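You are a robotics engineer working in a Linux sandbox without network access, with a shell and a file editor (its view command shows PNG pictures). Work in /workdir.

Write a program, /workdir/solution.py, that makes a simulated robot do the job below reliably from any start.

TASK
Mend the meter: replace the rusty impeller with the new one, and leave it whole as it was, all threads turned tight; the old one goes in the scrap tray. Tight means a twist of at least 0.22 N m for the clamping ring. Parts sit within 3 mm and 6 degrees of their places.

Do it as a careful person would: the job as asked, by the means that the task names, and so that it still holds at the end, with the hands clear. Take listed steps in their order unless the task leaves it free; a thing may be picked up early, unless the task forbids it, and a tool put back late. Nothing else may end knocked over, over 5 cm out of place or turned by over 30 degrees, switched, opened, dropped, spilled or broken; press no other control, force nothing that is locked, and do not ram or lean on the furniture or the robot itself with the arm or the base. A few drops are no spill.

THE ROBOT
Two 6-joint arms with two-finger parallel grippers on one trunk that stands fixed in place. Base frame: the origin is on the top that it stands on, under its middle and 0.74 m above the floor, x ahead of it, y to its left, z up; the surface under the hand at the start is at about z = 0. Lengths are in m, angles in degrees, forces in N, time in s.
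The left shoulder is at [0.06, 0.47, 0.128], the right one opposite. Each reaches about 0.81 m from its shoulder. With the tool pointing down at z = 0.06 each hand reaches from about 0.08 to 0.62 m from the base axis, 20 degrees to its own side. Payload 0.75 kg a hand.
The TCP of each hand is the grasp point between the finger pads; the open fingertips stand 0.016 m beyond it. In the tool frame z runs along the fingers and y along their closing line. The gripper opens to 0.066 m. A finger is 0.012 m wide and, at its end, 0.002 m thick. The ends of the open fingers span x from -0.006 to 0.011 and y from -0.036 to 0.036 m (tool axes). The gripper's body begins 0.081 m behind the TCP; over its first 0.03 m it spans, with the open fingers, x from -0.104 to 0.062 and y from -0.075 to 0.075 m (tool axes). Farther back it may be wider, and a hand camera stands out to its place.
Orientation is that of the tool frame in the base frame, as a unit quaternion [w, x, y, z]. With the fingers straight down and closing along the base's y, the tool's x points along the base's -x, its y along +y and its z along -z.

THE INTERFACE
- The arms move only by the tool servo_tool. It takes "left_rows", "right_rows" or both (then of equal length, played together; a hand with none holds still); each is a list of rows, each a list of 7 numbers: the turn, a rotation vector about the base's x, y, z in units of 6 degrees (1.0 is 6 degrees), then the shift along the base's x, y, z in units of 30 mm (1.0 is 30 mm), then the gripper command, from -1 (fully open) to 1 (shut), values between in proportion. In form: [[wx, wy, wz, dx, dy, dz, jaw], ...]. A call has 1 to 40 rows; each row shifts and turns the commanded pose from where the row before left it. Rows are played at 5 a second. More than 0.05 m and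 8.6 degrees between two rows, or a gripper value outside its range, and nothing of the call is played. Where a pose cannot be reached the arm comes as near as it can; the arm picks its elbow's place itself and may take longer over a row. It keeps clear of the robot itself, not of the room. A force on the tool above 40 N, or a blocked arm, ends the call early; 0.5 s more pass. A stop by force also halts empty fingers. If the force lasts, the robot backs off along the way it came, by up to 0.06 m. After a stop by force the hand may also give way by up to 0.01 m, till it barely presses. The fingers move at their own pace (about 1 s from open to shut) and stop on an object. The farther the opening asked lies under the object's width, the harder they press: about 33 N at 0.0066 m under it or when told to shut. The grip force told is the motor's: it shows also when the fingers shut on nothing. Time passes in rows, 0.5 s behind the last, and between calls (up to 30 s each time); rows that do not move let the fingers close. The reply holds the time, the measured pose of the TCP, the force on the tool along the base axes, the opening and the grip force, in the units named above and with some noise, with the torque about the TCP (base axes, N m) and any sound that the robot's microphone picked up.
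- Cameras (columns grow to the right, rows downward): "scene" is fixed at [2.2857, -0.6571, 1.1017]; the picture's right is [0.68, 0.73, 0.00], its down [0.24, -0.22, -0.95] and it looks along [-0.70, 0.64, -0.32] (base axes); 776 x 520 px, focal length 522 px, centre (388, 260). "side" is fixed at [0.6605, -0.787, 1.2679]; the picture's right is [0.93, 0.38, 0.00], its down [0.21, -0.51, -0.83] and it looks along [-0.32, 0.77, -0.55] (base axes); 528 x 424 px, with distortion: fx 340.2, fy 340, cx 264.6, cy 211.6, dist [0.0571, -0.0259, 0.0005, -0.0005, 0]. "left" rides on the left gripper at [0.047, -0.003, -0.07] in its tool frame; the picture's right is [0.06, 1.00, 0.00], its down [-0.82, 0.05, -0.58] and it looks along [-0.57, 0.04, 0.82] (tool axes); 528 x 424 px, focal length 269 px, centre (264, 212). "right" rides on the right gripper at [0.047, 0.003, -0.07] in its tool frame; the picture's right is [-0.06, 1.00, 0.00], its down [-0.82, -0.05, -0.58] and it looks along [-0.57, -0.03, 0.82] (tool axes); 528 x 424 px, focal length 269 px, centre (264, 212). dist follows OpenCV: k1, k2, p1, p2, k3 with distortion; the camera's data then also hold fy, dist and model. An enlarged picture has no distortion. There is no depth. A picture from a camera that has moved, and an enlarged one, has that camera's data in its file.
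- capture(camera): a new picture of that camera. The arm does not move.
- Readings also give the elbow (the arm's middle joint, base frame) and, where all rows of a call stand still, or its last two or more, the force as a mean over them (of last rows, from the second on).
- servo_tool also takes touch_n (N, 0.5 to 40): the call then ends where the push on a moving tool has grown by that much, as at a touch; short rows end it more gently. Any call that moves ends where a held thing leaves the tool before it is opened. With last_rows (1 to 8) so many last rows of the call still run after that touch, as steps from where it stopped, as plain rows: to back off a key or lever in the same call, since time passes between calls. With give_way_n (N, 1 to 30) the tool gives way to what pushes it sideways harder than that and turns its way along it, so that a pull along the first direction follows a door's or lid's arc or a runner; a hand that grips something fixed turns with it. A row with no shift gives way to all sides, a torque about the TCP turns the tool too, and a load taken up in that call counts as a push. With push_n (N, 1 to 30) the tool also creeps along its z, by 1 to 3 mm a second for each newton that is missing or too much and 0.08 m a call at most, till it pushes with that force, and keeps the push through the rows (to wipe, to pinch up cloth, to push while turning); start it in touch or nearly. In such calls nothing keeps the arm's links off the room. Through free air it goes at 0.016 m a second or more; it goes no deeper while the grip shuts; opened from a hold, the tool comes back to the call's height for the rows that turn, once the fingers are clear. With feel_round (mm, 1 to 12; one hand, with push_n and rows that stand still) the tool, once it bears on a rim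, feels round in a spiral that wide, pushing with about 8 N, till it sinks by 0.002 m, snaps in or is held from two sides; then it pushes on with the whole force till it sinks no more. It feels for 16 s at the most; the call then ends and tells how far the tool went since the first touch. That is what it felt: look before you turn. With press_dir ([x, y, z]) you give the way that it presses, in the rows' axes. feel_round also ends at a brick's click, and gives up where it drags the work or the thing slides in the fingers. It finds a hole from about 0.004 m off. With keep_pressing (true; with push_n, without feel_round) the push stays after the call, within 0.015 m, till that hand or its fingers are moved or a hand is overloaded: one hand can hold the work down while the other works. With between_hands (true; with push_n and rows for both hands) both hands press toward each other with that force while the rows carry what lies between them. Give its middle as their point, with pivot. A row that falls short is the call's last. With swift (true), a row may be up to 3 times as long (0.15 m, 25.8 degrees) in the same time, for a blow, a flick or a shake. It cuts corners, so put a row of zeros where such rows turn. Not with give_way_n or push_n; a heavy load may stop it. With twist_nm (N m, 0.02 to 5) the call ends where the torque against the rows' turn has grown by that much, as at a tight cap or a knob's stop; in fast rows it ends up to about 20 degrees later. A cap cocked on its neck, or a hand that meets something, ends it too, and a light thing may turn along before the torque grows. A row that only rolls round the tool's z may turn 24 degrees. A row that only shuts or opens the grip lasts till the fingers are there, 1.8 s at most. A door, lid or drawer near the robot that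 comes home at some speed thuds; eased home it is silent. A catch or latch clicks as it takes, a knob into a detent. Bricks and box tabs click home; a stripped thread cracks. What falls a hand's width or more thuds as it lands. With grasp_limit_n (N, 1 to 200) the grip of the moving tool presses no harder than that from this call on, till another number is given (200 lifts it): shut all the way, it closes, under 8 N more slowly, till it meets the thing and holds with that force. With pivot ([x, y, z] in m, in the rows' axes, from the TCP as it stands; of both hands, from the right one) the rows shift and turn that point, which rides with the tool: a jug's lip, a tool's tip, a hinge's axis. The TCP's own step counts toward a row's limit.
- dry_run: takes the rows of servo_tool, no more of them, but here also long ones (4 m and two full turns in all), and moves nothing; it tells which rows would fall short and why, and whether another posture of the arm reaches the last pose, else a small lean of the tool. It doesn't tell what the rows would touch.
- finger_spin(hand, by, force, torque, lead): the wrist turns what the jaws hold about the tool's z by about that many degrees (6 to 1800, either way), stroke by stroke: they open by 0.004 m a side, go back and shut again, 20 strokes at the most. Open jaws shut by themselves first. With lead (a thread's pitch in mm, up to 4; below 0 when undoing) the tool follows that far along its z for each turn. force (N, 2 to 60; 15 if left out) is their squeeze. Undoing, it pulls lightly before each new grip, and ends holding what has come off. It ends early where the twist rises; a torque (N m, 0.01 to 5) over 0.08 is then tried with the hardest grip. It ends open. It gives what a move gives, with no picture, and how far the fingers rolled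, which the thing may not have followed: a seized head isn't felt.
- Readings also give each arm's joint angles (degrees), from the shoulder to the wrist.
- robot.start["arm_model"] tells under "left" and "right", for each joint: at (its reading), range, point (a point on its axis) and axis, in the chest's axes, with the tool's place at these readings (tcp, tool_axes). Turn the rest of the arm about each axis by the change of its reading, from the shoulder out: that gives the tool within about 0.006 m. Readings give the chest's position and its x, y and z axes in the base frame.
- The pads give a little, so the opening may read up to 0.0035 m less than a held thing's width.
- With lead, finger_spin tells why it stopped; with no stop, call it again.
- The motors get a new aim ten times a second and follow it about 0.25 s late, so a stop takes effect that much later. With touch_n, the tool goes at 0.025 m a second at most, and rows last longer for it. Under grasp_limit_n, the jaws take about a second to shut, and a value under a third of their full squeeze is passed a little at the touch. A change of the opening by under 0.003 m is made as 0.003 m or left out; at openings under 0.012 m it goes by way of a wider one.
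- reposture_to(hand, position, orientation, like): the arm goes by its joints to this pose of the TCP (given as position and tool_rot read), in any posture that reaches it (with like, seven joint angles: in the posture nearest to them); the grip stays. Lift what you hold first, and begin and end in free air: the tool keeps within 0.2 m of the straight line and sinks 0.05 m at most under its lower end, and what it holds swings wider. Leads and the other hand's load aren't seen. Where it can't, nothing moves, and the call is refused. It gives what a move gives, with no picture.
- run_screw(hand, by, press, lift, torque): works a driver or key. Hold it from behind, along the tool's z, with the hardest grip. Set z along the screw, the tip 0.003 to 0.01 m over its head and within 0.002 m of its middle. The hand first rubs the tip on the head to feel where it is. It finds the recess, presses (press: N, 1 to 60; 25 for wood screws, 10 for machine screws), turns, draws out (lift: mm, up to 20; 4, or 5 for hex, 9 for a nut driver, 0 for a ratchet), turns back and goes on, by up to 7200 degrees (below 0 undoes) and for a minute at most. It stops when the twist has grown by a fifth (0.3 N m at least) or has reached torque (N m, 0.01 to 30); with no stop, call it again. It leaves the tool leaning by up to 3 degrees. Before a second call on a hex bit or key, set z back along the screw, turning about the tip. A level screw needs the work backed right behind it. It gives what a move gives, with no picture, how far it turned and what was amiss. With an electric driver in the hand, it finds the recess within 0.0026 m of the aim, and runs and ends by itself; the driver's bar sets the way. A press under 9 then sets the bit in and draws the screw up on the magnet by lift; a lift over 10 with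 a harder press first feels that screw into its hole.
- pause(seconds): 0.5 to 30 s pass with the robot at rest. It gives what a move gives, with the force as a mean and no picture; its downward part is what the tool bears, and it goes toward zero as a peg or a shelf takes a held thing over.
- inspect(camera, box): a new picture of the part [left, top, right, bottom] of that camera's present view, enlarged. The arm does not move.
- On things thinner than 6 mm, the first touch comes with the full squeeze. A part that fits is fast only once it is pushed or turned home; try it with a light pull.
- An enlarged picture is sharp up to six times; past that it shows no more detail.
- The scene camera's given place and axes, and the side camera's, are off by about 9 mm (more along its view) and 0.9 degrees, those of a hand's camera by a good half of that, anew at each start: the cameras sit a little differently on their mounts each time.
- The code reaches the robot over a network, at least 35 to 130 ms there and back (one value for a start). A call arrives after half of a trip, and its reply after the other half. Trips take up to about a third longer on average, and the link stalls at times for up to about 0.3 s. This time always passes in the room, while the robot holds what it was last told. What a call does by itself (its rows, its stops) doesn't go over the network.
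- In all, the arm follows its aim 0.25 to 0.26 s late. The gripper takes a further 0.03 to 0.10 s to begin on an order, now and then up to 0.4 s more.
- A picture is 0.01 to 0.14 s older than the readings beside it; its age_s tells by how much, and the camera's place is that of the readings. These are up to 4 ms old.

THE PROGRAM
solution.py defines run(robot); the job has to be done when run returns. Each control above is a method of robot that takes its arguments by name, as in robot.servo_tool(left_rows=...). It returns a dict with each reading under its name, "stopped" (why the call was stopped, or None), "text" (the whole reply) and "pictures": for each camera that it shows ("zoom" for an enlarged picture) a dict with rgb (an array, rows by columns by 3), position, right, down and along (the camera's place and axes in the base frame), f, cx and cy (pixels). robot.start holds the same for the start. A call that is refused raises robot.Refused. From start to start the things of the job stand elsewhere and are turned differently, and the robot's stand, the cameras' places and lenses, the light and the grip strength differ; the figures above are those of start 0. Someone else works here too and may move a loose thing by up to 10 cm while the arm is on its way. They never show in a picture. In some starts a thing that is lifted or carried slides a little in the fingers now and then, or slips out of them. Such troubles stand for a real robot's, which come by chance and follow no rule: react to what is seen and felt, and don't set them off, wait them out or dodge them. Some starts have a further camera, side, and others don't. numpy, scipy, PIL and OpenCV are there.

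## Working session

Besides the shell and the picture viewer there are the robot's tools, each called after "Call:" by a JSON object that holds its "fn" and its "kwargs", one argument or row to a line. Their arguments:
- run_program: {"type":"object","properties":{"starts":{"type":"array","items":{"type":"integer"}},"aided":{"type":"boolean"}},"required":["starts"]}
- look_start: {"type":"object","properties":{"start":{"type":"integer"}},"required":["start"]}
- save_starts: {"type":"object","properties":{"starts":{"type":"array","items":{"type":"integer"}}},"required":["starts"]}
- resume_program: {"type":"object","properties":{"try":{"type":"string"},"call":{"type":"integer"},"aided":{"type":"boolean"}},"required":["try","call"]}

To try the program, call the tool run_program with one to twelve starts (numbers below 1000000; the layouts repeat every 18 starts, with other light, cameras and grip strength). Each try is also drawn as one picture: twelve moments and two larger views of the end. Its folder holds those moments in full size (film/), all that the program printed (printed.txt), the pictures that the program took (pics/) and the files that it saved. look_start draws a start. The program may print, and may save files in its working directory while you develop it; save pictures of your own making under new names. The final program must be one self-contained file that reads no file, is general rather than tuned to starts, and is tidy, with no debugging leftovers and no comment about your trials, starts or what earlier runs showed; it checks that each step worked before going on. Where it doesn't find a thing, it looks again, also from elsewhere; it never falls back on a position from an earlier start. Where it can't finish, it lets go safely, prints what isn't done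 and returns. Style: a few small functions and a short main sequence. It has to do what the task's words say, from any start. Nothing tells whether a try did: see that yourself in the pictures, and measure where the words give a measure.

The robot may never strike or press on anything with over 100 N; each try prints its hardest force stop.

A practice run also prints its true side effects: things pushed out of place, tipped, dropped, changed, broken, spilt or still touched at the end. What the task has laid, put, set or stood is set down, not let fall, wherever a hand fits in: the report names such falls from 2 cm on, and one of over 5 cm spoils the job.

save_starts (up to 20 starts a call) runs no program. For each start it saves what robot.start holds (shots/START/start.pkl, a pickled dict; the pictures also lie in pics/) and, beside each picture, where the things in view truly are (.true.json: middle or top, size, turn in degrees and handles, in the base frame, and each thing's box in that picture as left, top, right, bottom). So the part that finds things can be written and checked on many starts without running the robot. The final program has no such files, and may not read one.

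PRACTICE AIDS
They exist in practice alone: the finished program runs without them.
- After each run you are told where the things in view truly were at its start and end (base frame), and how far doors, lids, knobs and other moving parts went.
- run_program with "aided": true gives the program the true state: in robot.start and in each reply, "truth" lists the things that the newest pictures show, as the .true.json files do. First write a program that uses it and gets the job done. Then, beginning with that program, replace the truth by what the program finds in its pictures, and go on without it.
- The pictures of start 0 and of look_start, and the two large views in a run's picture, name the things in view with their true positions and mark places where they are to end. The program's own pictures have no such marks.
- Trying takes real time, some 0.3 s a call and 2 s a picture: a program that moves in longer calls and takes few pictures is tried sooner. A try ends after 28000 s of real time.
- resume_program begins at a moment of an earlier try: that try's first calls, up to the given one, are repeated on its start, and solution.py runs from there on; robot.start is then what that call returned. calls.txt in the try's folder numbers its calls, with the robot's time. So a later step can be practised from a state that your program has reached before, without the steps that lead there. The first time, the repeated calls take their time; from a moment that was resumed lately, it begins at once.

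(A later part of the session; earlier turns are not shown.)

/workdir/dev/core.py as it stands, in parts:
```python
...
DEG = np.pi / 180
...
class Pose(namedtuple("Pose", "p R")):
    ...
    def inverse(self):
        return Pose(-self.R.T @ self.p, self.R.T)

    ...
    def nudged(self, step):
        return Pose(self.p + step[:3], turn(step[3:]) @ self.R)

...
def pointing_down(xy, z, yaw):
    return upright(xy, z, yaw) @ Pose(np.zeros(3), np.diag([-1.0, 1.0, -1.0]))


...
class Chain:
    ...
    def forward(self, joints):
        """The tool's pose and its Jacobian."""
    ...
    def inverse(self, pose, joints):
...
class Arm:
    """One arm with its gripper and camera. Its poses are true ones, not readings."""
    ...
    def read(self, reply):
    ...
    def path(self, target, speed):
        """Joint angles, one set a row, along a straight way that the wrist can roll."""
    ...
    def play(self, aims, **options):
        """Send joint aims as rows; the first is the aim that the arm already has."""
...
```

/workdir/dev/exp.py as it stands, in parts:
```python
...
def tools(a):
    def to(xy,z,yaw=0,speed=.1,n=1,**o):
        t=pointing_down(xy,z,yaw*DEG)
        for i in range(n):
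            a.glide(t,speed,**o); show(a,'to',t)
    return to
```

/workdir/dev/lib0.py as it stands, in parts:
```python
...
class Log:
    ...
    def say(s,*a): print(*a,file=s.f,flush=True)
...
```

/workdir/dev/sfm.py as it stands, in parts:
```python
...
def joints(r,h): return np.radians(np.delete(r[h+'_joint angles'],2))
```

```bash
cd /workdir; cat > dev/an1.py <<'E'
import sys; sys.path.insert(0,'/workdir/dev')
from core import *
import pickle
np.set_printoptions(precision=2, suppress=True, linewidth=220)
h='right'
log=[]
for s in sys.argv[1:]:
    run,*n=s.split(':'); l=pickle.load(open(f'runs/{run}/log.pkl','rb'))
    l=l[:int(n[0])+1] if n else l
    log+=l if not log else l[1:]
class R: start=log[0]['r']
a=Arm(R,h)
cmd=pointing_down(a.told.p[:2],a.told.p[2]+.01,0)
q0=a.joints; c0=a.chain.inverse(cmd,q0)
for i,e in enumerate(log):
    if e['name']=='servo_tool' and h+'_rows' in e['kw']:
        for r in e['kw'][h+'_rows']:
            cmd=cmd.nudged(np.r_[np.array(r[3:6])*.03,np.array(r[:3])*6*DEG])
        a.read(e['r']); c=a.chain.inverse(cmd,a.joints)
        print(f'{i:3d} {len(e["kw"][h+"_rows"]):2d}','dc',' '.join(f'{x:6.2f}' for x in (c-c0)/DEG),' dq',' '.join(f'{x:6.2f}' for x in (a.joints-q0)/DEG),' s',' '.join(f'{x:6.2f}' for x in (c-a.joints)/DEG),a.force, (a.chain.forward(a.joints)[1].T@np.r_[a.force,a.moment]).round(2))
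        q0=a.joints;c0=c
E
python3 dev/an1.py 007_start0:64 008_start0 | cut -c1-220 | awk '$1>=26' | grep -v " 2 dc" | head -90
```

```text
 26 10 dc  20.77  19.18 -29.19  -0.20  10.18  21.26  dq  20.36  17.73 -28.91   0.29  10.24  20.58  s   0.20  -0.07  -1.93  -0.30   0.64   1.00 [ -4.9 -13.7  -5.2] [-0.17  1.99  4.2  -0.    2.77 -0.11]
 28  3 dc   0.19   1.04   7.35  -0.28  -7.61  -0.40  dq   0.17   1.19   6.22  -0.36  -7.42   0.11  s   0.22  -0.22  -0.81  -0.21   0.45   0.49 [1.9 2.  4.4] [-0.5  -2.12 -1.76 -0.16 -0.37 -0.02]
 29  1 dc   0.02   0.36   2.23   0.18  -2.42  -0.21  dq   0.12   0.30   2.47  -0.01  -2.77   0.07  s   0.12  -0.17  -1.04  -0.03   0.79   0.21 [0.5 2.4 4.1] [ 0.24 -2.01 -1.67  0.09 -0.35 -0.03]
 30  1 dc  -0.16   0.33   0.66   0.09  -0.82  -0.23  dq   0.03   0.21   0.78   0.14  -1.06  -0.20  s  -0.07  -0.05  -1.16  -0.08   1.03   0.19 [0.7 1.9 4.1] [-0.08 -2.   -1.57 -0.05 -0.26  0.1 ]
 34  1 dc  -0.13  -1.22  -1.06   0.14   0.76   0.68  dq  -0.01   0.08  -0.59   0.13   1.17   0.07  s  -0.14  -1.53  -1.68   0.05   0.54   0.95 [-0.9 -3.2 -4.5] [-0.03  2.25  2.01 -0.14  0.51 -0.13]
 35  1 dc  -0.12  -0.60   0.49  -0.10  -0.53   0.02  dq   0.01   0.01  -0.24  -0.06   0.10   0.47  s  -0.27  -2.13  -0.94   0.01  -0.10   0.49 [ 2.3  7.1 -2.5] [ 0.35  1.2  -0.96  0.14 -1.36 -0.11]
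 36  1 dc  -0.14  -0.67  -1.22   0.14   0.68  -1.07  dq  -0.11  -0.72  -0.76   0.06   0.27  -0.48  s  -0.31  -2.09  -1.41   0.09   0.31  -0.10 [-1.1 -1.4 -6.1] [0.16 2.99 2.08 0.09 0.2  0.09]
 37  1 dc  -0.02  -0.15  -0.03  -0.11   0.77   0.19  dq  -0.06  -0.44  -0.02   0.08   0.24  -0.08  s  -0.27  -1.80  -1.42  -0.10   0.85   0.17 [ 1.6  5.6 -3.7] [ 0.22  1.7  -0.37  0.14 -1.25  0.08]
 38  1 dc   0.16   0.57  -1.17  -0.13   1.90   0.43  dq   0.02  -0.03  -0.52  -0.17   1.71   0.02  s  -0.13  -1.19  -2.06  -0.05   1.04   0.58 [-1.2 -4.7 -5.1] [-0.2   2.51  2.51 -0.1   0.83 -0.12]
 41 11 dc  -9.38 -37.70  53.51   0.29 -15.38  -9.87  dq  -9.26 -38.16  52.04   0.27 -15.29  -9.42  s  -0.25  -1.20  -0.59   0.18   0.64   0.09 [3.5 7.4 0.9] [ 0.15 -0.06 -2.52  0.1  -1.66  0.12]
 42  6 dc   0.39   9.95  12.14  -0.26 -20.02   0.99  dq  -0.22   9.04  11.90   0.16 -19.59   0.41  s   0.36  -0.29  -0.36  -0.24   0.21   0.67 [1.2 0.8 3. ] [-0.11 -0.89 -1.06 -0.16 -0.1  -0.08]
 44  1 dc   0.07   1.49   1.85  -0.21  -3.55  -0.86  dq  -0.00   1.66   1.67  -0.11  -3.48  -0.35  s   0.43  -0.45  -0.18  -0.34   0.14   0.15 [1.2 1.8 3.1] [-0.18 -1.05 -1.43  0.08 -0.3   0.15]
 45  1 dc   0.07   0.61   0.61  -0.10  -1.27   0.61  dq   0.12   0.74   0.56  -0.15  -1.36  -0.11  s   0.39  -0.58  -0.13  -0.29   0.23   0.88 [0.8 0.8 2.9] [-0.09 -0.9  -0.97 -0.   -0.09  0.01]
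 46  1 dc  -0.16   0.39   0.33   0.09  -0.71   0.18  dq  -0.03   0.29   0.60  -0.08  -1.04  -0.08  s   0.26  -0.48  -0.40  -0.12   0.56   1.14 [2.4 0.9 3.6] [-0.42 -1.23 -1.5  -0.29 -0.29 -0.07]
 47  1 dc  -0.02   0.50  -0.66   0.12  -0.26   0.26  dq   0.06   0.51   0.00   0.06  -0.35   0.61  s   0.17  -0.49  -1.07  -0.05   0.65   0.80 [-0.9 -0.9  1.9] [ 0.18 -0.35  0.19 -0.04  0.37 -0.09]
 49  3 dc  -0.01  -6.37  -4.18   0.15   9.93  -0.84  dq   0.09  -5.76  -3.87   0.13  10.14  -0.17  s   0.10  -1.04  -1.38   0.03   0.54   0.23 [-1.  -1.  -5.5] [0.02 1.67 1.76 0.08 0.13 0.08]
 51  4 dc   0.21  -5.42  -8.20  -0.14  13.30   0.27  dq   0.06  -5.03  -8.39   0.06  13.52  -0.11  s   0.26  -1.43  -1.20  -0.18   0.33   0.61 [-0.4 -1.4 -5.2] [-0.18  1.54  1.8  -0.07  0.18  0.06]
 52 11 dc  14.09  34.18 -46.47  -0.21  12.83  14.36  dq  14.18  33.09 -45.98  -0.21  12.58  14.40  s   0.17  -0.34  -1.68  -0.18   0.57   0.57 [ -3.9 -13.8  -3.4] [-0.01  1.38  4.12  0.02  2.72 -0.12]
 54  3 dc  -5.10   4.11  -3.35   0.18  -1.10  -5.66  dq  -4.67   4.13  -3.43  -0.14  -0.71  -4.87  s  -0.26  -0.36  -1.61   0.14   0.18  -0.22 [ -5.7 -13.3  -3.2] [0.08 1.83 4.37 0.17 2.98 0.13]
 59  1 dc  -0.06   0.15   1.79  -0.15  -1.83   1.01  dq  -0.04  -0.00   2.57  -0.19  -2.39   0.62  s  -0.28  -0.40  -1.06   0.09   0.62   0.63 [1.8 4.4 3.7] [ 0.08 -1.91 -2.16  0.06 -0.79 -0.11]
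 60  1 dc  -0.02   0.49   0.18   0.24  -0.75  -0.81  dq   0.01   0.53   0.00   0.03  -0.28   0.02  s  -0.32  -0.43  -0.89   0.31   0.15  -0.20 [-0.8 -1.8  2.1] [-0.07 -0.87  0.01 -0.05  0.5   0.11]
 61  1 dc  -0.04   0.20   0.75   0.11  -1.28  -0.23  dq  -0.08   0.05   0.66   0.53  -1.50  -0.39  s  -0.28  -0.29  -0.79  -0.11   0.36  -0.03 [0.3 2.3 3.9] [ 0.18 -1.96 -1.61  0.07 -0.32  0.11]
 66 23 dc  -0.23  -0.12  -1.00   0.43   1.35 -158.71  dq  -0.02  -0.50  -1.60   0.22   2.07 -158.03  s  -0.25  -1.35  -1.23   0.08   0.11  -0.01 [-2.4 -5.5 -3.1] [-0.04  1.64  2.3   0.03  1.13  0.13]
 68 26 dc   0.17   1.21   1.52  -0.14  -1.06 180.71  dq  -0.10   0.52   1.21  -0.15  -1.08 179.73  s   0.01  -0.65  -0.92   0.08   0.12   0.97 [-1.8 -7.1 -0.6] [-0.39  0.65  2.1  -0.21  1.56 -0.11]
 70  1 dc   0.21  -0.64   2.26   0.03  -3.37   0.44  dq   0.00   0.04   1.36   0.03  -3.01   0.63  s   0.22  -1.34  -0.02   0.08  -0.23   0.78 [4.3 7.9 1.7] [-0.42 -1.09 -2.66 -0.23 -1.65 -0.1 ]
 71  1 dc   0.20   0.92   1.78   0.01  -1.62  -0.79  dq   0.06  -0.11   2.53   0.10  -2.41  -0.27  s   0.37  -0.30  -0.77  -0.01   0.55   0.26 [1.3 3.5 2.9] [-0.07 -1.56 -1.75 -0.04 -0.64  0.12]
 74  9 dc   0.05   0.04  -0.12  -0.13   0.15 -44.92  dq   0.07   0.06  -0.14  -0.12   0.04 -44.32  s   0.27  -0.47  -0.67   0.09   0.74  -0.35 [3.3 6.  5.3] [-0.61 -3.08 -3.41  0.13 -1.38  0.19]
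 80  1 dc  -0.00   1.89   1.36   0.16  -0.12  -0.00  dq  -0.01  -0.01   0.02  -0.00  -0.01  -0.01  s   0.11  -0.70  -0.35   0.14   0.21   0.08 [ 4.4 12.   8. ] [ 0.03 -4.21 -5.26  0.1  -2.04  0.13]
 82  1 dc   0.03  -1.15  -2.30   0.20   2.16   0.70  dq   0.08  -0.02  -1.26   0.10   2.23   0.12  s   0.09  -1.74  -1.57   0.20   0.45   0.69 [ 0.1 -2.8 -4.8] [-0.53  2.43  1.96 -0.23  0.39 -0.03]
 83 26 dc  -0.28   1.84  -2.41  -0.07   2.52 179.77  dq   0.01   0.45  -2.18   0.04   2.06 179.73  s  -0.20  -0.35  -1.80   0.09   0.92   0.72 [ -6.3 -14.1  -1.9] [ 0.45  1.42  4.34  0.23  2.93 -0.11]
 84  1 dc  -0.29  -0.44   3.68   0.17  -3.56  -0.74  dq  -0.06  -0.06   3.16   0.19  -3.65  -0.01  s  -0.43  -0.72  -1.28   0.07   1.00  -0.01 [2.8 7.1 2.6] [-0.1  -1.6  -2.69 -0.07 -1.39  0.1 ]
 87  9 dc   0.18  -0.24   0.36  -0.46  -0.41 -44.73  dq   0.01   0.03   0.02  -0.20   0.26 -44.36  s  -0.20  -1.03  -0.90  -0.34   0.55  -0.28 [2.9 9.3 4.2] [ 0.16 -2.73 -3.92  0.56 -2.01  0.2 ]
 93  1 dc   0.00   1.92   1.31   0.09  -0.05   0.01  dq  -0.01   0.01  -0.01  -0.00   0.01  -0.01  s  -0.03  -1.27  -0.53   0.15   0.42   0.15 [ 5.6 13.5  2.9] [-0.02 -1.94 -4.5   0.07 -2.61 -0.06]
 95  1 dc   0.61   0.01  -3.30  -0.41   3.39   0.91  dq   0.23   0.02  -2.02  -0.17   3.13   0.22  s   0.37  -1.29  -1.78  -0.11   0.78   0.86 [-1.2 -5.9 -3.5] [-0.43  1.96  2.5  -0.14  1.1  -0.11]
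 96 26 dc   0.01   0.64  -0.93   0.19   0.91 179.89  dq   0.28   0.00  -1.49   0.10   1.48 180.01  s   0.09  -0.66  -1.22  -0.02   0.20   0.74 [ -4.2 -11.4  -1.3] [-0.05  0.96  3.33 -0.03  2.29 -0.09]
 97  1 dc  -0.39   0.87   2.97  -0.13  -2.88  -0.50  dq  -0.04   0.62   2.31  -0.09  -3.17   0.15  s  -0.26  -0.40  -0.56  -0.06   0.49   0.09 [0.9 1.6 3. ] [-0.24 -1.49 -1.23  0.02 -0.23  0.11]
100  9 dc  -0.00  -0.08   0.08   0.01  -0.08 -45.00  dq  -0.02   0.04  -0.07   0.02   0.33 -44.91  s  -0.16  -0.58  -0.49  -0.17   0.08   0.09 [1.4 8.  8.9] [ 0.64 -4.53 -4.31  0.17 -1.15  0.19]
106  1 dc   0.00   1.89   1.35   0.10  -0.15   0.00  dq  -0.06   0.00  -0.00   0.12   0.02   0.03  s   0.06  -0.48  -0.81   0.02   0.72   0.38 [2.6 6.5 6.8] [-0.06 -3.47 -3.51 -0.11 -1.04  0.07]
108  1 dc   0.56  -1.57  -2.42  -0.26   1.99   1.09  dq   0.08  -0.20  -1.58   0.08   2.15   0.50  s   0.48  -1.86  -1.77  -0.17   0.49   0.88 [ 0.9 -0.8 -5.6] [-0.46  2.73  1.61 -0.22 -0.06 -0.11]
109 26 dc  -0.01   1.94  -2.93   0.23   3.32 179.50  dq   0.55   0.39  -2.89   0.01   3.06 179.32  s  -0.08  -0.30  -1.81   0.05   0.75   1.06 [ -5.6 -11.1  -1.8] [ 0.72  1.32  3.59  0.18  2.45 -0.12]
110  1 dc  -0.64  -0.54   4.72  -0.11  -4.72   0.32  dq  -0.37   0.01   3.52  -0.23  -4.38   0.81  s  -0.35  -0.85  -0.62   0.17   0.40   0.56 [2.3 5.4 2.4] [ 0.04 -1.45 -2.19 -0.01 -1.1  -0.11]
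113  9 dc   0.15  -0.08   0.08  -0.39  -0.08 -44.77  dq   0.02  -0.08   0.12  -0.08  -0.10 -44.14  s  -0.14  -0.78  -1.07  -0.26   0.86   0.02 [0.9 5.  3.2] [ 0.32 -1.67 -2.05  0.03 -0.77  0.19]
119  1 dc   0.00   1.93   1.29   0.13  -0.09   0.00  dq  -0.03  -0.12   0.20   0.02  -0.20  -0.03  s  -0.24  -1.10  -0.64   0.09   0.35  -0.03 [ 3.7 14.1  5.4] [ 0.82 -2.97 -4.95  0.35 -2.36  0.07]
121  1 dc   0.28  -0.37  -2.87   0.22   2.95  -1.55  dq   0.02   0.09  -2.51   0.11   3.23  -1.49  s  -0.01  -1.45  -1.20   0.28   0.40  -0.14 [-3.4 -8.7 -3.4] [-0.1   1.96  3.25 -0.01  1.71  0.07]
122 26 dc   0.06  -0.11   0.82  -0.26   0.38 181.09  dq  -0.06  -0.10   0.71  -0.04   0.17 180.20  s   0.11  -1.47  -1.09   0.06   0.61   0.74 [ 2.5  7.2 -0.9] [ 0.32  0.18 -1.67 -0.02 -1.47 -0.14]
123  1 dc  -0.16   0.59   0.66   0.23  -1.98   0.04  dq   0.00  -0.06   0.45   0.02  -2.01   0.14  s  -0.06  -0.82  -0.88   0.27   0.64   0.64 [3.2 7.  2.7] [-0.09 -1.55 -2.64 -0.12 -1.37 -0.1 ]
126  9 dc  -0.16   0.21  -0.42   0.41   0.50 -45.23  dq  -0.19   0.03  -0.07   0.47   0.04 -44.69  s  -0.04  -0.56  -1.45   0.14   0.88  -0.12 [-6.3 -9.1  0.8] [1.06 0.25 2.77 0.31 2.32 0.19]
132  1 dc  -0.00   1.83   1.45   0.13  -0.29   0.00  dq   0.03  -0.00   0.01  -0.11  -0.02   0.16  s   0.04  -0.83  -1.02  -0.05   0.40   0.34 [2.6 7.5 5.1] [ 0.12 -2.69 -3.28  0.16 -1.3   0.05]
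134  1 dc   0.30  -1.85   0.78  -0.13  -1.07  -0.77  dq   0.03  -0.79   0.43  -0.16  -0.94  -0.52  s   0.36  -1.83  -0.76  -0.11   0.17   0.16 [ 6.  14.6  0.7] [-0.22 -0.89 -4.17  0.01 -3.05  0.14]
135 26 dc  -0.12   1.17  -2.36   0.50   3.27 180.54  dq   0.22   0.00  -1.93   0.28   2.99 179.76  s   0.03  -0.66  -1.19   0.10   0.45   0.95 [-3.  -8.8 -1. ] [-0.1   0.73  2.54 -0.15  1.79 -0.12]
136  1 dc  -0.45   0.03   3.15  -0.12  -4.02   0.27  dq  -0.28  -0.08   2.66   0.11  -4.07   0.35  s  -0.14  -0.56  -0.70  -0.12   0.49   0.86 [1.4 5.3 2.9] [ 0.48 -1.58 -2.14  0.11 -0.96 -0.15]
139  9 dc   0.02   0.05  -0.14  -0.06   0.17 -44.97  dq  -0.01  -0.00  -0.03   0.02  -0.03 -43.95  s  -0.11  -0.56  -1.00  -0.00   0.39  -0.31 [-2.6 -3.9  3.1] [ 0.31 -1.13  0.53  0.01  1.16  0.18]
145  1 dc  -0.00   1.93   1.29   0.13  -0.10  -0.00  dq  -0.01   0.01  -0.01  -0.00   0.01  -0.01  s  -0.21  -0.68  -0.87   0.02   0.17  -0.07 [-3.7 -6.6  2.2] [ 0.45 -0.81  1.3   0.21  1.48  0.05]
147  1 dc   0.23  -0.61  -1.45   0.09   0.94  -1.43  dq   0.03  -0.00  -0.78  -0.11   0.63  -1.38  s   0.03  -1.39  -1.48   0.12   0.39  -0.05 [-3.6 -6.9 -4.3] [0.29 2.41 3.17 0.11 1.45 0.11]
150 23 dc  -0.13   1.86  -2.49  -0.41   3.90 158.04  dq   0.26   0.08  -2.58  -0.32   3.28 157.67  s  -0.07  -0.22  -1.62  -0.09   1.13   1.17 [1.8 5.5 4.1] [ 0.31 -1.88 -2.31  0.01 -1.03 -0.14]
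```

```bash
cd /workdir; cat > solution.py <<'E'
import sys; sys.path.insert(0,'/workdir/dev')
from exp import *
@main
def run(robot):
    a=Arm(robot,'right'); to=tools(a)
    to((.245,-.05),.2); to((.245,-.05),.16)
    q=a.joints.copy(); q0=q.copy()
    def rec(tag):
        J=a.chain.forward(a.joints)[1]; t=J.T@np.r_[a.force,a.moment]
        robot.say(tag,'c',' '.join(f'{x:6.2f}' for x in (q-q0)/DEG),' q',' '.join(f'{x:6.2f}' for x in (a.joints-q0)/DEG),' t',' '.join(f'{x:6.2f}' for x in t),a.force,a.moment)
    for step,n in((.1,24),(-.1,28),(.1,24),(-.3,10),(.3,10)):
        for i in range(n):
            d=step*DEG*np.array([.5,1,1,1,-1,1]); a.play([q,q+d]); q=q+d; rec('%.1f'%step)
    for i in range(6):
        a.read(robot.pause(seconds=.5)); rec('pause')
E
```

```text
(no output)
```

Call:
{"fn": "run_program", "kwargs": {
  "starts": [0],
  "aided": true
}}

```text
start 0: the program ran to its end; ended at 82 s after 104 calls; force stops 0; side effects: none; picture: runs/009_start0/film.png
truly, at the start (base frame, m): new impeller middle [0.141, -0.167, 0.025], turned 99.0 degrees; meter register middle [0.245, 0.0, 0.087], turned 90.0 degrees; meter hood middle [0.245, 0.0, 0.077], turned 90.0 degrees; scrap top [0.02, 0.14, 0.004], turned 90.0 degrees; scrap tray middle [0.02, 0.14, 0.015], turned 90.0 degrees
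truly, at the end (base frame, m): new impeller middle [0.141, -0.167, 0.025], turned 99.0 degrees; meter register middle [0.245, 0.0, 0.087], turned 90.0 degrees; meter hood middle [0.245, 0.0, 0.077], turned 90.0 degrees; scrap top [0.02, 0.14, 0.004], turned 90.0 degrees; scrap tray middle [0.02, 0.14, 0.015], turned 90.0 degrees; water meter leaflet middle [-0.184, -0.03, 0.133], turned 90.0 degrees
```

```bash
cd /workdir; cat runs/009_start0/log.txt | cut -c1-190
```

```text
to t 1.9 p [ 0.2469 -0.0495  0.1984] yaw -0.3 miss [-1.9 -0.5  1.6  0.  -0.1  0.3] F [1.2 0.1 4.3] M [-0.11 -0.02  0.11] w 0.066 0.0  
to t 2.8 p [ 0.2453 -0.0495  0.1613] yaw 0.1 miss [-0.3 -0.5 -1.3  0.1  0.1 -0.1] F [1.8 2.8 4.1] M [-0.08  0.11 -0.16] w 0.066 0.1  
0.1 c   0.05   0.10   0.10   0.10  -0.10   0.10  q   0.11  -0.01   0.30  -0.06  -0.44   0.00  t  -0.32  -1.29  -1.20  -0.00  -0.20   0.10 [1.1 1.3 3.2] [-0.08  0.13 -0.1 ]
0.1 c   0.10   0.20   0.20   0.20  -0.20   0.20  q   0.11   0.02   0.73   0.21  -0.66  -0.03  t   0.02  -1.28  -1.62   0.02  -0.53   0.15 [1.  3.2 3.3] [-0.15 -0.01 -0.15]
0.1 c   0.15   0.30   0.30   0.30  -0.30   0.30  q   0.16   0.03   1.26   0.27  -1.05   0.02  t   0.59  -0.62   0.04   0.25   0.30   0.09 [-2.1 -1.1  1.1] [ 0.04 -0.08 -0.09]
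0.1 c   0.20   0.40   0.40   0.40  -0.40   0.40  q   0.16   0.08   1.21   0.33  -0.89   0.01  t  -0.35  -0.86  -1.04  -0.17  -0.28   0.07 [1.4 1.7 2.3] [-0.15  0.   -0.07]
0.1 c   0.25   0.50   0.50   0.50  -0.50   0.50  q   0.24   0.09   1.23   0.38  -1.03  -0.03  t  -0.38  -1.85  -1.64  -0.16  -0.27   0.06 [1.4 1.5 4.4] [-0.12  0.01 -0.06]
0.1 c   0.30   0.60   0.60   0.60  -0.60   0.60  q   0.22   0.43   1.34   0.76  -0.93  -0.09  t  -0.16  -0.61   0.72  -0.17   0.83  -0.05 [-1.4 -4.4  0.9] [ 0.06 -0.1   0.05]
0.1 c   0.35   0.70   0.70   0.70  -0.70   0.70  q   0.28   0.52   1.30   0.66  -1.03  -0.02  t  -0.15  -1.30  -0.61  -0.16   0.26  -0.05 [ 0.1 -0.9  3. ] [-0.11 -0.03  0.05]
0.1 c   0.40   0.80   0.80   0.80  -0.80   0.80  q   0.37   0.49   1.30   0.71  -1.11   0.06  t  -0.53  -1.35  -1.08  -0.33  -0.06  -0.11 [1.7 0.4 3.3] [-0.15  0.01  0.11]
0.1 c   0.45   0.90   0.90   0.90  -0.90   0.90  q   0.41   0.47   1.74   0.71  -1.53   0.10  t  -0.36  -1.81  -2.17  -0.27  -0.70  -0.13 [2.6 3.4 4.4] [-0.13 -0.01  0.13]
0.1 c   0.50   1.00   1.00   1.00  -1.00   1.00  q   0.52   0.52   1.78   0.76  -1.72   0.20  t  -0.36  -2.42  -2.07  -0.26  -0.26  -0.14 [1.9 1.7 5.8] [-0.19  0.04  0.14]
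0.1 c   0.55   1.10   1.10   1.10  -1.10   1.10  q   0.57   0.90   1.95   1.02  -1.42   0.57  t  -0.32  -0.14   1.47  -0.27   1.24  -0.13 [-1.5 -6.1  0.1] [-0.02 -0.04  0.13]
0.1 c   0.60   1.20   1.20   1.20  -1.20   1.20  q   0.56   0.85   2.07   1.05  -1.84   0.54  t  -0.11  -1.62  -1.39  -0.15  -0.17  -0.12 [1.1 1.3 3.9] [-0.15  0.01  0.12]
0.1 c   0.65   1.30   1.30   1.30  -1.30   1.30  q   0.63   0.97   1.99   1.26  -1.80   0.47  t  -0.59  -1.37  -0.50  -0.35   0.33  -0.08 [ 0.8 -1.9  3. ] [-0.05 -0.04  0.08]
0.1 c   0.70   1.40   1.40   1.40  -1.40   1.40  q   0.78   1.00   1.95   1.26  -1.79   0.62  t  -0.11  -1.51  -1.03  -0.15   0.06  -0.11 [0.6 0.2 3.6] [-0.14  0.    0.11]
0.1 c   0.75   1.50   1.50   1.50  -1.50   1.50  q   0.78   1.03   2.20   1.31  -2.17   0.61  t  -0.31  -1.81  -1.73  -0.27  -0.34  -0.12 [1.8 1.9 4.3] [-0.15 -0.03  0.12]
0.1 c   0.80   1.60   1.60   1.60  -1.60   1.60  q   0.82   1.38   2.14   1.60  -1.98   0.95  t  -0.52  -1.08  -0.49  -0.33   0.16  -0.13 [ 1.  -1.3  2.3] [ 0.   -0.04  0.13]
0.1 c   0.85   1.70   1.70   1.70  -1.70   1.70  q   0.87   1.42   2.25   1.61  -2.13   0.99  t   0.20  -1.56  -1.18  -0.04  -0.04  -0.12 [0.2 0.9 3.7] [-0.14 -0.02  0.13]
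0.1 c   0.90   1.80   1.80   1.80  -1.80   1.80  q   0.97   1.54   2.28   1.61  -2.28   1.09  t  -0.04  -1.32  -0.90  -0.15   0.04  -0.14 [0.5 0.2 3.1] [-0.12 -0.03  0.14]
0.1 c   0.95   1.90   1.90   1.90  -1.90   1.90  q   1.01   1.56   2.39   1.66  -2.51   1.23  t  -0.14  -1.65  -1.50  -0.20  -0.24  -0.13 [1.3 1.6 3.9] [-0.15 -0.03  0.14]
0.1 c   1.00   2.00   2.00   2.00  -2.00   2.00  q   0.95   1.84   2.48   2.10  -2.45   1.10  t  -0.10  -1.28  -0.67  -0.09   0.13  -0.05 [ 0.1 -0.6  2.8] [-0.02 -0.03  0.05]
0.1 c   1.05   2.10   2.10   2.10  -2.10   2.10  q   1.05   1.88   2.52   2.00  -2.57   1.21  t  -0.43  -1.77  -1.61  -0.23  -0.26  -0.05 [1.8 1.6 4.2] [-0.15  0.02  0.06]
0.1 c   1.10   2.20   2.20   2.20  -2.20   2.20  q   1.23   2.01   2.64   1.96  -2.73   1.28  t  -0.33  -1.57  -1.58  -0.24  -0.35  -0.16 [1.9 1.9 3.7] [-0.12  0.01  0.16]
0.1 c   1.15   2.30   2.30   2.30  -2.30   2.30  q   1.20   2.33   2.74   2.37  -2.61   1.52  t  -0.18  -0.43   0.35  -0.26   0.42  -0.15 [-0.3 -2.7  0.7] [ 0.07 -0.12  0.15]
0.1 c   1.20   2.40   2.40   2.40  -2.40   2.40  q   1.21   2.32   2.77   2.37  -2.64   1.65  t  -0.26  -1.31  -1.37  -0.22  -0.30  -0.13 [1.7 1.9 3.2] [-0.16  0.01  0.14]
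-0.1 c   1.15   2.30   2.30   2.30  -2.30   2.30  q   1.21   2.33   2.78   2.37  -2.66   1.65  t  -0.38  -0.96  -0.00  -0.27   0.43  -0.07 [ 0.  -2.7  1.9] [ 0.06 -0.09  0.07]
-0.1 c   1.10   2.20   2.20   2.20  -2.20   2.20  q   1.25   2.34   2.74   2.07  -2.50   1.63  t   0.11  -0.39  -0.22   0.04  -0.09  -0.13 [-0.1 -0.3  0.5] [0.17 0.   0.12]
-0.1 c   1.05   2.10   2.10   2.10  -2.10   2.10  q   1.16   2.34   2.76   2.19  -2.23   1.52  t  -0.16   1.01   2.41  -0.09   1.29  -0.08 [-2.2 -6.9 -2.5] [0.15 0.02 0.07]
-0.1 c   1.00   2.00   2.00   2.00  -2.00   2.00  q   1.16   2.34   2.76   2.19  -2.23   1.52  t   0.20  -0.31   0.01   0.12   0.28  -0.01 [-0.6 -0.4  1. ] [-0.12  0.09  0.01]
-0.1 c   0.95   1.90   1.90   1.90  -1.90   1.90  q   1.16   2.34   2.75   2.19  -2.21   1.52  t  -0.16   0.81   1.00  -0.06   0.30  -0.03 [-0.4 -2.1 -2. ] [0.11 0.01 0.02]
-0.1 c   0.90   1.80   1.80   1.80  -1.80   1.80  q   1.23   2.31   2.78   2.04  -2.15   1.62  t  -0.17   0.93   1.24  -0.02   0.41   0.04 [-0.8 -2.7 -2.3] [ 0.13  0.   -0.05]
-0.1 c   0.85   1.70   1.70   1.70  -1.70   1.70  q   1.16   2.34   2.74   2.04  -2.13   1.54  t   0.33   0.90  -0.81   0.25  -1.05  -0.01 [ 1.4  5.4 -1.8] [-0.03  0.12  0.01]
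-0.1 c   0.80   1.60   1.60   1.60  -1.60   1.60  q   1.22   2.32   2.77   1.78  -2.14   1.42  t   0.13   1.00   0.62   0.18  -0.10   0.13 [-0.6  0.1 -2.4] [ 0.11  0.01 -0.14]
-0.1 c   0.75   1.50   1.50   1.50  -1.50   1.50  q   1.20   2.33   2.72   1.83  -1.94   1.16  t   0.15   1.38   1.30   0.15   0.18   0.12 [-1.3 -1.6 -3.4] [ 0.17 -0.03 -0.13]
-0.1 c   0.70   1.40   1.40   1.40  -1.40   1.40  q   1.23   2.34   2.64   1.47  -1.90   1.25  t   0.32   1.53   0.17   0.23  -0.61   0.07 [ 0.4  3.3 -3.2] [-0.04  0.07 -0.07]
-0.1 c   0.65   1.30   1.30   1.30  -1.30   1.30  q   1.15   2.25   2.69   1.51  -1.96   1.16  t   0.01   1.16  -0.53   0.10  -1.08   0.14 [ 1.5  4.6 -2.7] [ 0.08 -0.02 -0.14]
-0.1 c   0.60   1.20   1.20   1.20  -1.20   1.20  q   1.07   2.30   2.48   1.41  -1.59   1.11  t   0.41   2.27   2.02   0.28   0.31   0.14 [-2.1 -1.9 -5.3] [ 0.14 -0.01 -0.15]
-0.1 c   0.55   1.10   1.10   1.10  -1.10   1.10  q   1.02   2.28   2.31   1.52  -1.35   1.05  t   0.47   2.12   1.56   0.32   0.03   0.09 [-1.6 -0.6 -5. ] [ 0.17  0.02 -0.1 ]
-0.1 c   0.50   1.00   1.00   1.00  -1.00   1.00  q   1.06   2.11   2.36   0.98  -1.45   0.81  t   0.70   2.30   1.35   0.41  -0.08   0.12 [-1.5  1.1 -4.9] [-0.04  0.07 -0.12]
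-0.1 c   0.45   0.90   0.90   0.90  -0.90   0.90  q   1.06   2.02   2.38   0.91  -1.53   0.71  t   0.31   2.16   1.47   0.26  -0.04   0.11 [-1.1 -0.2 -5. ] [ 0.13  0.02 -0.12]
-0.1 c   0.40   0.80   0.80   0.80  -0.80   0.80  q   0.93   2.00   2.13   0.97  -1.11   0.58  t  -0.30   2.25   1.52  -0.03  -0.05   0.14 [ 0.1 -0.7 -5.2] [ 0.12 -0.01 -0.14]
-0.1 c   0.35   0.70   0.70   0.70  -0.70   0.70  q   0.85   1.94   1.94   0.96  -0.85   0.50  t   0.29   2.49   1.72   0.20  -0.04   0.14 [-1.2 -0.4 -5.8] [ 0.13 -0.05 -0.14]
-0.1 c   0.30   0.60   0.60   0.60  -0.60   0.60  q   0.78   1.68   1.98   0.47  -0.96   0.50  t   0.13   2.10   0.92   0.14  -0.31  -0.00 [ 0.4  1.7 -4.4] [-0.04  0.11  0.  ]
-0.1 c   0.25   0.50   0.50   0.50  -0.50   0.50  q   0.84   1.58   1.76   0.42  -0.80   0.56  t   0.27   2.30   2.23   0.12   0.48   0.09 [-2.  -2.7 -5.4] [ 0.09 -0.09 -0.09]
-0.1 c   0.20   0.40   0.40   0.40  -0.40   0.40  q   0.83   1.60   1.68   0.42  -0.73   0.56  t   0.40   2.02   0.74   0.19  -0.54   0.13 [-0.3  2.3 -4.6] [ 0.07 -0.09 -0.13]
-0.1 c   0.15   0.30   0.30   0.30  -0.30   0.30  q   0.69   1.19   1.61   0.47  -0.99   0.41  t  -0.12   0.79  -1.39   0.05  -1.42   0.12 [ 3.   7.1 -1.2] [-0.1   0.08 -0.12]
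-0.1 c   0.10   0.20   0.20   0.20  -0.20   0.20  q   0.58   1.29   1.42   0.48  -0.63   0.30  t   0.68   1.99   1.73   0.40   0.25   0.11 [-2.4 -1.2 -4.7] [ 0.13 -0.01 -0.11]
-0.1 c   0.05   0.10   0.10   0.10  -0.10   0.10  q   0.60   1.20   1.32   0.22  -0.43   0.00  t   0.11   1.91   0.97   0.18  -0.33   0.13 [-0.2  0.9 -4.5] [ 0.16 -0.01 -0.13]
-0.1 c   0.00   0.00   0.00   0.00   0.00   0.00  q   0.61   1.20   1.25   0.17  -0.25   0.02  t   0.14   2.27   1.79   0.20   0.15   0.15 [-1.2 -1.2 -5.3] [ 0.13  0.   -0.15]
-0.1 c  -0.05  -0.10  -0.10  -0.10   0.10  -0.10  q   0.48   1.10   1.01   0.21  -0.02  -0.23  t   0.21   1.81   1.88   0.22   0.46   0.12 [-1.9 -2.6 -4.4] [ 0.15  0.   -0.12]
-0.1 c  -0.10  -0.20  -0.20  -0.20   0.20  -0.20  q   0.52   0.96   0.88  -0.27  -0.08  -0.13  t   0.13   1.00  -0.26   0.14  -0.66   0.06 [ 1.1  3.6 -1.8] [-0.07  0.09 -0.06]
-0.1 c  -0.15  -0.30  -0.30  -0.30   0.30  -0.30  q   0.46   0.87   0.91  -0.22  -0.13  -0.20  t   0.29   1.81   0.61   0.27  -0.54   0.11 [ 0.   2.2 -4.1] [ 0.13  0.03 -0.11]
-0.1 c  -0.20  -0.40  -0.40  -0.40   0.40  -0.40  q   0.42   0.78   0.95  -0.27   0.03  -0.13  t   0.29   2.55   1.57   0.24  -0.18   0.12 [-0.8  0.4 -5.9] [ 0.14 -0.02 -0.12]
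0.1 c  -0.15  -0.30  -0.30  -0.30   0.30  -0.30  q   0.37   0.73   0.86  -0.23   0.07  -0.18  t   0.27   1.74   0.68   0.26  -0.33   0.09 [ 0.   2.  -3.6] [-0.02  0.1  -0.09]
0.1 c  -0.10  -0.20  -0.20  -0.20   0.20  -0.20  q   0.35   0.66   0.91  -0.24  -0.17  -0.19  t   0.01   1.44  -0.12   0.10  -0.74   0.11 [ 1.5  4.1 -2.6] [-0.12  0.09 -0.11]
0.1 c  -0.05  -0.10  -0.10  -0.10   0.10  -0.10  q   0.34   0.60   0.96  -0.04  -0.33  -0.23  t  -0.07   1.08  -0.14  -0.08  -0.68   0.03 [ 1.4  3.  -2.2] [-0.02 -0.06 -0.03]
0.1 c   0.00   0.00   0.00   0.00   0.00   0.00  q   0.38   0.73   0.78  -0.04  -0.28  -0.18  t  -0.01   0.30  -2.06  -0.03  -1.71   0.04 [3.6 8.5 0.1] [-0.14  0.01 -0.04]
0.1 c   0.05   0.10   0.10   0.10  -0.10   0.10  q   0.37   0.74   0.80  -0.05  -0.56  -0.19  t   0.20  -0.60  -3.26  -0.01  -2.19  -0.02 [ 4.3 10.9  2.2] [-0.16 -0.02  0.02]
0.1 c   0.10   0.20   0.20   0.20  -0.20   0.20  q   0.34   0.63   1.16   0.05  -0.77  -0.24  t  -0.33   0.20  -0.82  -0.24  -0.83  -0.05 [ 2.2  3.  -0.5] [ 0.07 -0.11  0.05]
0.1 c   0.15   0.30   0.30   0.30  -0.30   0.30  q   0.41   0.60   1.19   0.02  -0.41  -0.16  t  -0.41   0.48   0.44  -0.29   0.15  -0.07 [ 0.8 -0.8 -0.9] [-0.1  -0.04  0.07]
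0.1 c   0.20   0.40   0.40   0.40  -0.40   0.40  q   0.39   0.58   1.26   0.31  -0.83  -0.22  t  -0.16  -1.33  -2.44  -0.18  -1.16  -0.05 [3.  5.8 3.5] [-0.15 -0.03  0.05]
0.1 c   0.25   0.50   0.50   0.50  -0.50   0.50  q   0.37   0.62   1.22   0.36  -0.93  -0.24  t  -0.56  -0.92  -1.66  -0.34  -0.75  -0.01 [2.9 3.6 2.5] [-0.16 -0.04  0.01]
0.1 c   0.30   0.60   0.60   0.60  -0.60   0.60  q   0.39   0.66   1.24   0.30  -1.14  -0.21  t  -0.59  -0.85  -1.75  -0.39  -0.85  -0.12 [3.4 4.  2.4] [-0.16 -0.01  0.12]
0.1 c   0.35   0.70   0.70   0.70  -0.70   0.70  q   0.39   0.68   1.24   0.51  -1.08   0.22  t  -0.31  -1.18  -1.12  -0.25  -0.39  -0.15 [1.4 0.7 2.3] [ 0.13 -0.09  0.15]
0.1 c   0.40   0.80   0.80   0.80  -0.80   0.80  q   0.37   0.65   1.30   0.56  -1.21   0.20  t  -0.63  -1.17  -1.22  -0.40  -0.28  -0.12 [2.3 1.2 2.9] [-0.13 -0.01  0.12]
0.1 c   0.45   0.90   0.90   0.90  -0.90   0.90  q   0.42   0.71   1.39   0.71  -1.42   0.23  t  -0.19  -1.66  -1.53  -0.18  -0.26  -0.11 [1.4 1.6 4. ] [-0.14  0.01  0.11]
0.1 c   0.50   1.00   1.00   1.00  -1.00   1.00  q   0.59   0.71   1.60   0.71  -1.63   0.39  t  -0.18  -1.67  -2.01  -0.25  -0.64  -0.16 [2.2 3.3 4.1] [-0.16 -0.04  0.16]
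0.1 c   0.55   1.10   1.10   1.10  -1.10   1.10  q   0.76   0.92   1.74   0.90  -1.53   0.54  t  -0.06  -0.42   0.48  -0.15   0.53  -0.09 [-0.9 -3.   0.6] [ 0.06 -0.1   0.09]
0.1 c   0.60   1.20   1.20   1.20  -1.20   1.20  q   0.79   1.06   1.82   1.02  -1.45   0.55  t  -0.26  -0.65   0.34  -0.21   0.63  -0.10 [-0.4 -3.   1.4] [-0.05 -0.02  0.1 ]
0.1 c   0.65   1.30   1.30   1.30  -1.30   1.30  q   0.76   1.15   1.71   1.06  -1.54   0.51  t  -0.49  -1.47  -0.95  -0.32   0.06  -0.07 [ 1.2 -0.3  3.4] [-0.11 -0.04  0.07]
0.1 c   0.70   1.40   1.40   1.40  -1.40   1.40  q   0.75   1.14   2.10   1.33  -1.93   0.81  t  -0.43  -1.70  -1.93  -0.30  -0.56  -0.14 [2.5 2.8 4.1] [-0.14  0.    0.14]
0.1 c   0.75   1.50   1.50   1.50  -1.50   1.50  q   0.77   1.18   2.08   1.33  -1.95   0.83  t  -0.44  -1.54  -1.50  -0.34  -0.33  -0.14 [2.  1.5 3.6] [-0.11 -0.05  0.14]
0.1 c   0.80   1.60   1.60   1.60  -1.60   1.60  q   0.88   1.56   2.26   1.58  -1.91   1.01  t  -0.18   0.09   1.58  -0.19   1.14  -0.04 [-1.9 -5.9 -0.5] [ 0.05 -0.1   0.04]
0.1 c   0.85   1.70   1.70   1.70  -1.70   1.70  q   0.86   1.59   2.22   1.68  -1.87   0.98  t  -0.31  -0.24   0.54  -0.26   0.59  -0.09 [-0.2 -2.8  0.6] [-0.08 -0.04  0.09]
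0.1 c   0.90   1.80   1.80   1.80  -1.80   1.80  q   0.99   1.70   2.17   1.63  -2.07   1.11  t  -0.27  -1.57  -0.96  -0.21   0.14  -0.12 [ 0.8 -0.3  3.7] [-0.13  0.01  0.12]
0.1 c   0.95   1.90   1.90   1.90  -1.90   1.90  q   1.15   1.72   2.23   1.57  -2.31   1.16  t  -0.22  -1.69  -1.58  -0.19  -0.29  -0.11 [1.5 1.8 4. ] [-0.14  0.    0.11]
0.1 c   1.00   2.00   2.00   2.00  -2.00   2.00  q   1.13   2.00   2.23   2.06  -2.27   1.30  t   0.04  -1.54  -1.07  -0.14  -0.14  -0.15 [0.3 0.1 3.1] [ 0.08 -0.13  0.15]
-0.3 c   0.85   1.70   1.70   1.70  -1.70   1.70  q   1.14   1.93   2.36   1.76  -2.20   1.35  t   0.20  -0.58  -1.25   0.10  -0.69  -0.10 [1.1 3.3 1.3] [0.03 0.05 0.1 ]
-0.3 c   0.70   1.40   1.40   1.40  -1.40   1.40  q   1.21   1.95   2.33   1.26  -1.90   1.27  t   0.22   0.43   0.03   0.21  -0.26   0.14 [-0.4  1.1 -1.1] [ 0.08  0.   -0.14]
-0.3 c   0.55   1.10   1.10   1.10  -1.10   1.10  q   1.11   1.93   2.34   1.32  -1.74   1.15  t   0.15   1.55   1.09   0.15  -0.04   0.12 [-0.8 -0.4 -3.7] [ 0.14 -0.02 -0.12]
-0.3 c   0.40   0.80   0.80   0.80  -0.80   0.80  q   1.01   1.87   2.20   1.00  -1.41   0.65  t   0.25   2.16   1.27   0.25  -0.20   0.12 [-0.7  0.5 -5. ] [ 0.14  0.03 -0.13]
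-0.3 c   0.25   0.50   0.50   0.50  -0.50   0.50  q   0.97   1.71   1.83   0.42  -1.00   0.58  t   0.10   2.53   1.72   0.15  -0.06   0.11 [-0.7 -0.5 -5.9] [ 0.16 -0.01 -0.11]
-0.3 c   0.10   0.20   0.20   0.20  -0.20   0.20  q   0.72   1.46   1.38   0.41  -0.31   0.45  t   0.15   2.17   1.47   0.22  -0.07   0.13 [-0.8 -0.3 -5.1] [ 0.16  0.02 -0.13]
-0.3 c  -0.05  -0.10  -0.10  -0.10   0.10  -0.10  q   0.51   1.19   1.03   0.06  -0.07  -0.18  t   0.02   1.88   1.23   0.11  -0.03   0.05 [-0.2 -0.1 -4.2] [ 0.06  0.06 -0.05]
-0.3 c  -0.20  -0.40  -0.40  -0.40   0.40  -0.40  q   0.54   0.87   0.63  -0.42   0.31  -0.10  t   0.18   2.26   1.56   0.18  -0.04   0.08 [-0.8 -0.4 -5.3] [ 0.15 -0.01 -0.08]
-0.3 c  -0.35  -0.70  -0.70  -0.70   0.70  -0.70  q   0.10   0.41   0.49  -0.51   0.50  -0.66  t   0.27   2.33   1.79   0.25   0.10   0.11 [-1.3 -0.9 -5.5] [ 0.15  0.   -0.11]
-0.3 c  -0.50  -1.00  -1.00  -1.00   1.00  -1.00  q   0.06   0.15   0.20  -1.03   0.81  -0.88  t   0.10   1.92   0.79   0.13  -0.35   0.03 [ 0.5  1.8 -4. ] [-0.01  0.07 -0.03]
0.3 c  -0.35  -0.70  -0.70  -0.70   0.70  -0.70  q   0.11   0.08   0.23  -1.01   0.25  -0.83  t   0.12   0.21  -1.70   0.02  -1.52   0.06 [ 2.6  6.8 -0.1] [ 0.04 -0.07 -0.06]
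0.3 c  -0.20  -0.40  -0.40  -0.40   0.40  -0.40  q   0.08   0.07   0.27  -0.55   0.05  -0.90  t  -0.05  -0.71  -2.08  -0.12  -1.20   0.01 [2.8 6.1 2.3] [-0.16 -0.03 -0.01]
0.3 c  -0.05  -0.10  -0.10  -0.10   0.10  -0.10  q   0.08   0.11   0.39   0.01  -0.24  -0.72  t   0.01  -0.72  -1.61  -0.13  -0.88  -0.12 [2.1 4.2 2. ] [-0.08 -0.04  0.12]
0.3 c   0.10   0.20   0.20   0.20  -0.20   0.20  q   0.10   0.15   0.58   0.16  -0.53  -0.49  t  -0.63  -1.34  -1.47  -0.38  -0.53  -0.06 [2.3 1.5 2.9] [ 0.04 -0.1   0.06]
0.3 c   0.25   0.50   0.50   0.50  -0.50   0.50  q   0.33   0.15   1.05   0.42  -1.02  -0.40  t  -0.45  -1.58  -1.39  -0.29  -0.17  -0.11 [1.8 1.1 3.9] [-0.17  0.03  0.11]
0.3 c   0.40   0.80   0.80   0.80  -0.80   0.80  q   0.38   0.54   1.29   0.65  -1.29   0.07  t  -0.64  -1.88  -1.72  -0.41  -0.30  -0.12 [2.4 1.4 4.5] [-0.16 -0.02  0.12]
0.3 c   0.55   1.10   1.10   1.10  -1.10   1.10  q   0.53   0.91   1.46   1.09  -1.41   0.17  t  -0.25  -0.78  -0.74  -0.24  -0.17  -0.15 [1.2 0.6 1.8] [-0.05 -0.04  0.15]
0.3 c   0.70   1.40   1.40   1.40  -1.40   1.40  q   0.72   1.41   1.53   1.49  -1.44   0.76  t  -0.11  -1.20  -1.05  -0.17  -0.13  -0.14 [1.  1.  2.9] [-0.13 -0.01  0.14]
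0.3 c   0.85   1.70   1.70   1.70  -1.70   1.70  q   0.92   1.39   2.17   1.54  -2.16   0.94  t  -0.35  -1.73  -1.54  -0.26  -0.27  -0.15 [1.7 1.3 4. ] [-0.09 -0.01  0.15]
0.3 c   1.00   2.00   2.00   2.00  -2.00   2.00  q   1.01   1.77   2.33   1.89  -2.33   1.31  t  -0.34  -1.58  -1.59  -0.28  -0.34  -0.12 [1.9 2.  3.8] [-0.17 -0.03  0.13]
pause c   1.00   2.00   2.00   2.00  -2.00   2.00  q   1.02   1.78   2.38   1.89  -2.38   1.32  t  -0.40  -1.90  -1.61  -0.30  -0.22  -0.11 [1.7 1.2 4.4] [-0.13 -0.04  0.12]
pause c   1.00   2.00   2.00   2.00  -2.00   2.00  q   1.05   1.83   2.33   1.85  -2.29   1.36  t  -0.49  -1.57  -1.16  -0.29  -0.02  -0.09 [1.5 0.3 3.7] [-0.13  0.    0.1 ]
pause c   1.00   2.00   2.00   2.00  -2.00   2.00  q   1.09   1.81   2.41   1.85  -2.34   1.40  t  -0.23  -1.34  -0.91  -0.24   0.03  -0.14 [0.9 0.  3.1] [-0.1  -0.04  0.15]
pause c   1.00   2.00   2.00   2.00  -2.00   2.00  q   1.10   1.79   2.48   1.85  -2.39   1.41  t  -0.37  -1.00  -0.57  -0.32   0.14  -0.13 [ 1.  -0.5  2.4] [-0.13 -0.04  0.14]
pause c   1.00   2.00   2.00   2.00  -2.00   2.00  q   1.13   1.86   2.41   1.81  -2.28   1.44  t  -0.34  -0.85  -0.56  -0.30   0.05  -0.11 [ 1.  -0.2  2. ] [-0.1  -0.06  0.12]
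pause c   1.00   2.00   2.00   2.00  -2.00   2.00  q   1.07   1.82   2.52   1.91  -2.31   1.37  t   0.01  -0.95  -0.50  -0.15   0.14  -0.16 [ 0.2 -0.4  2.2] [-0.08 -0.04  0.16]
```

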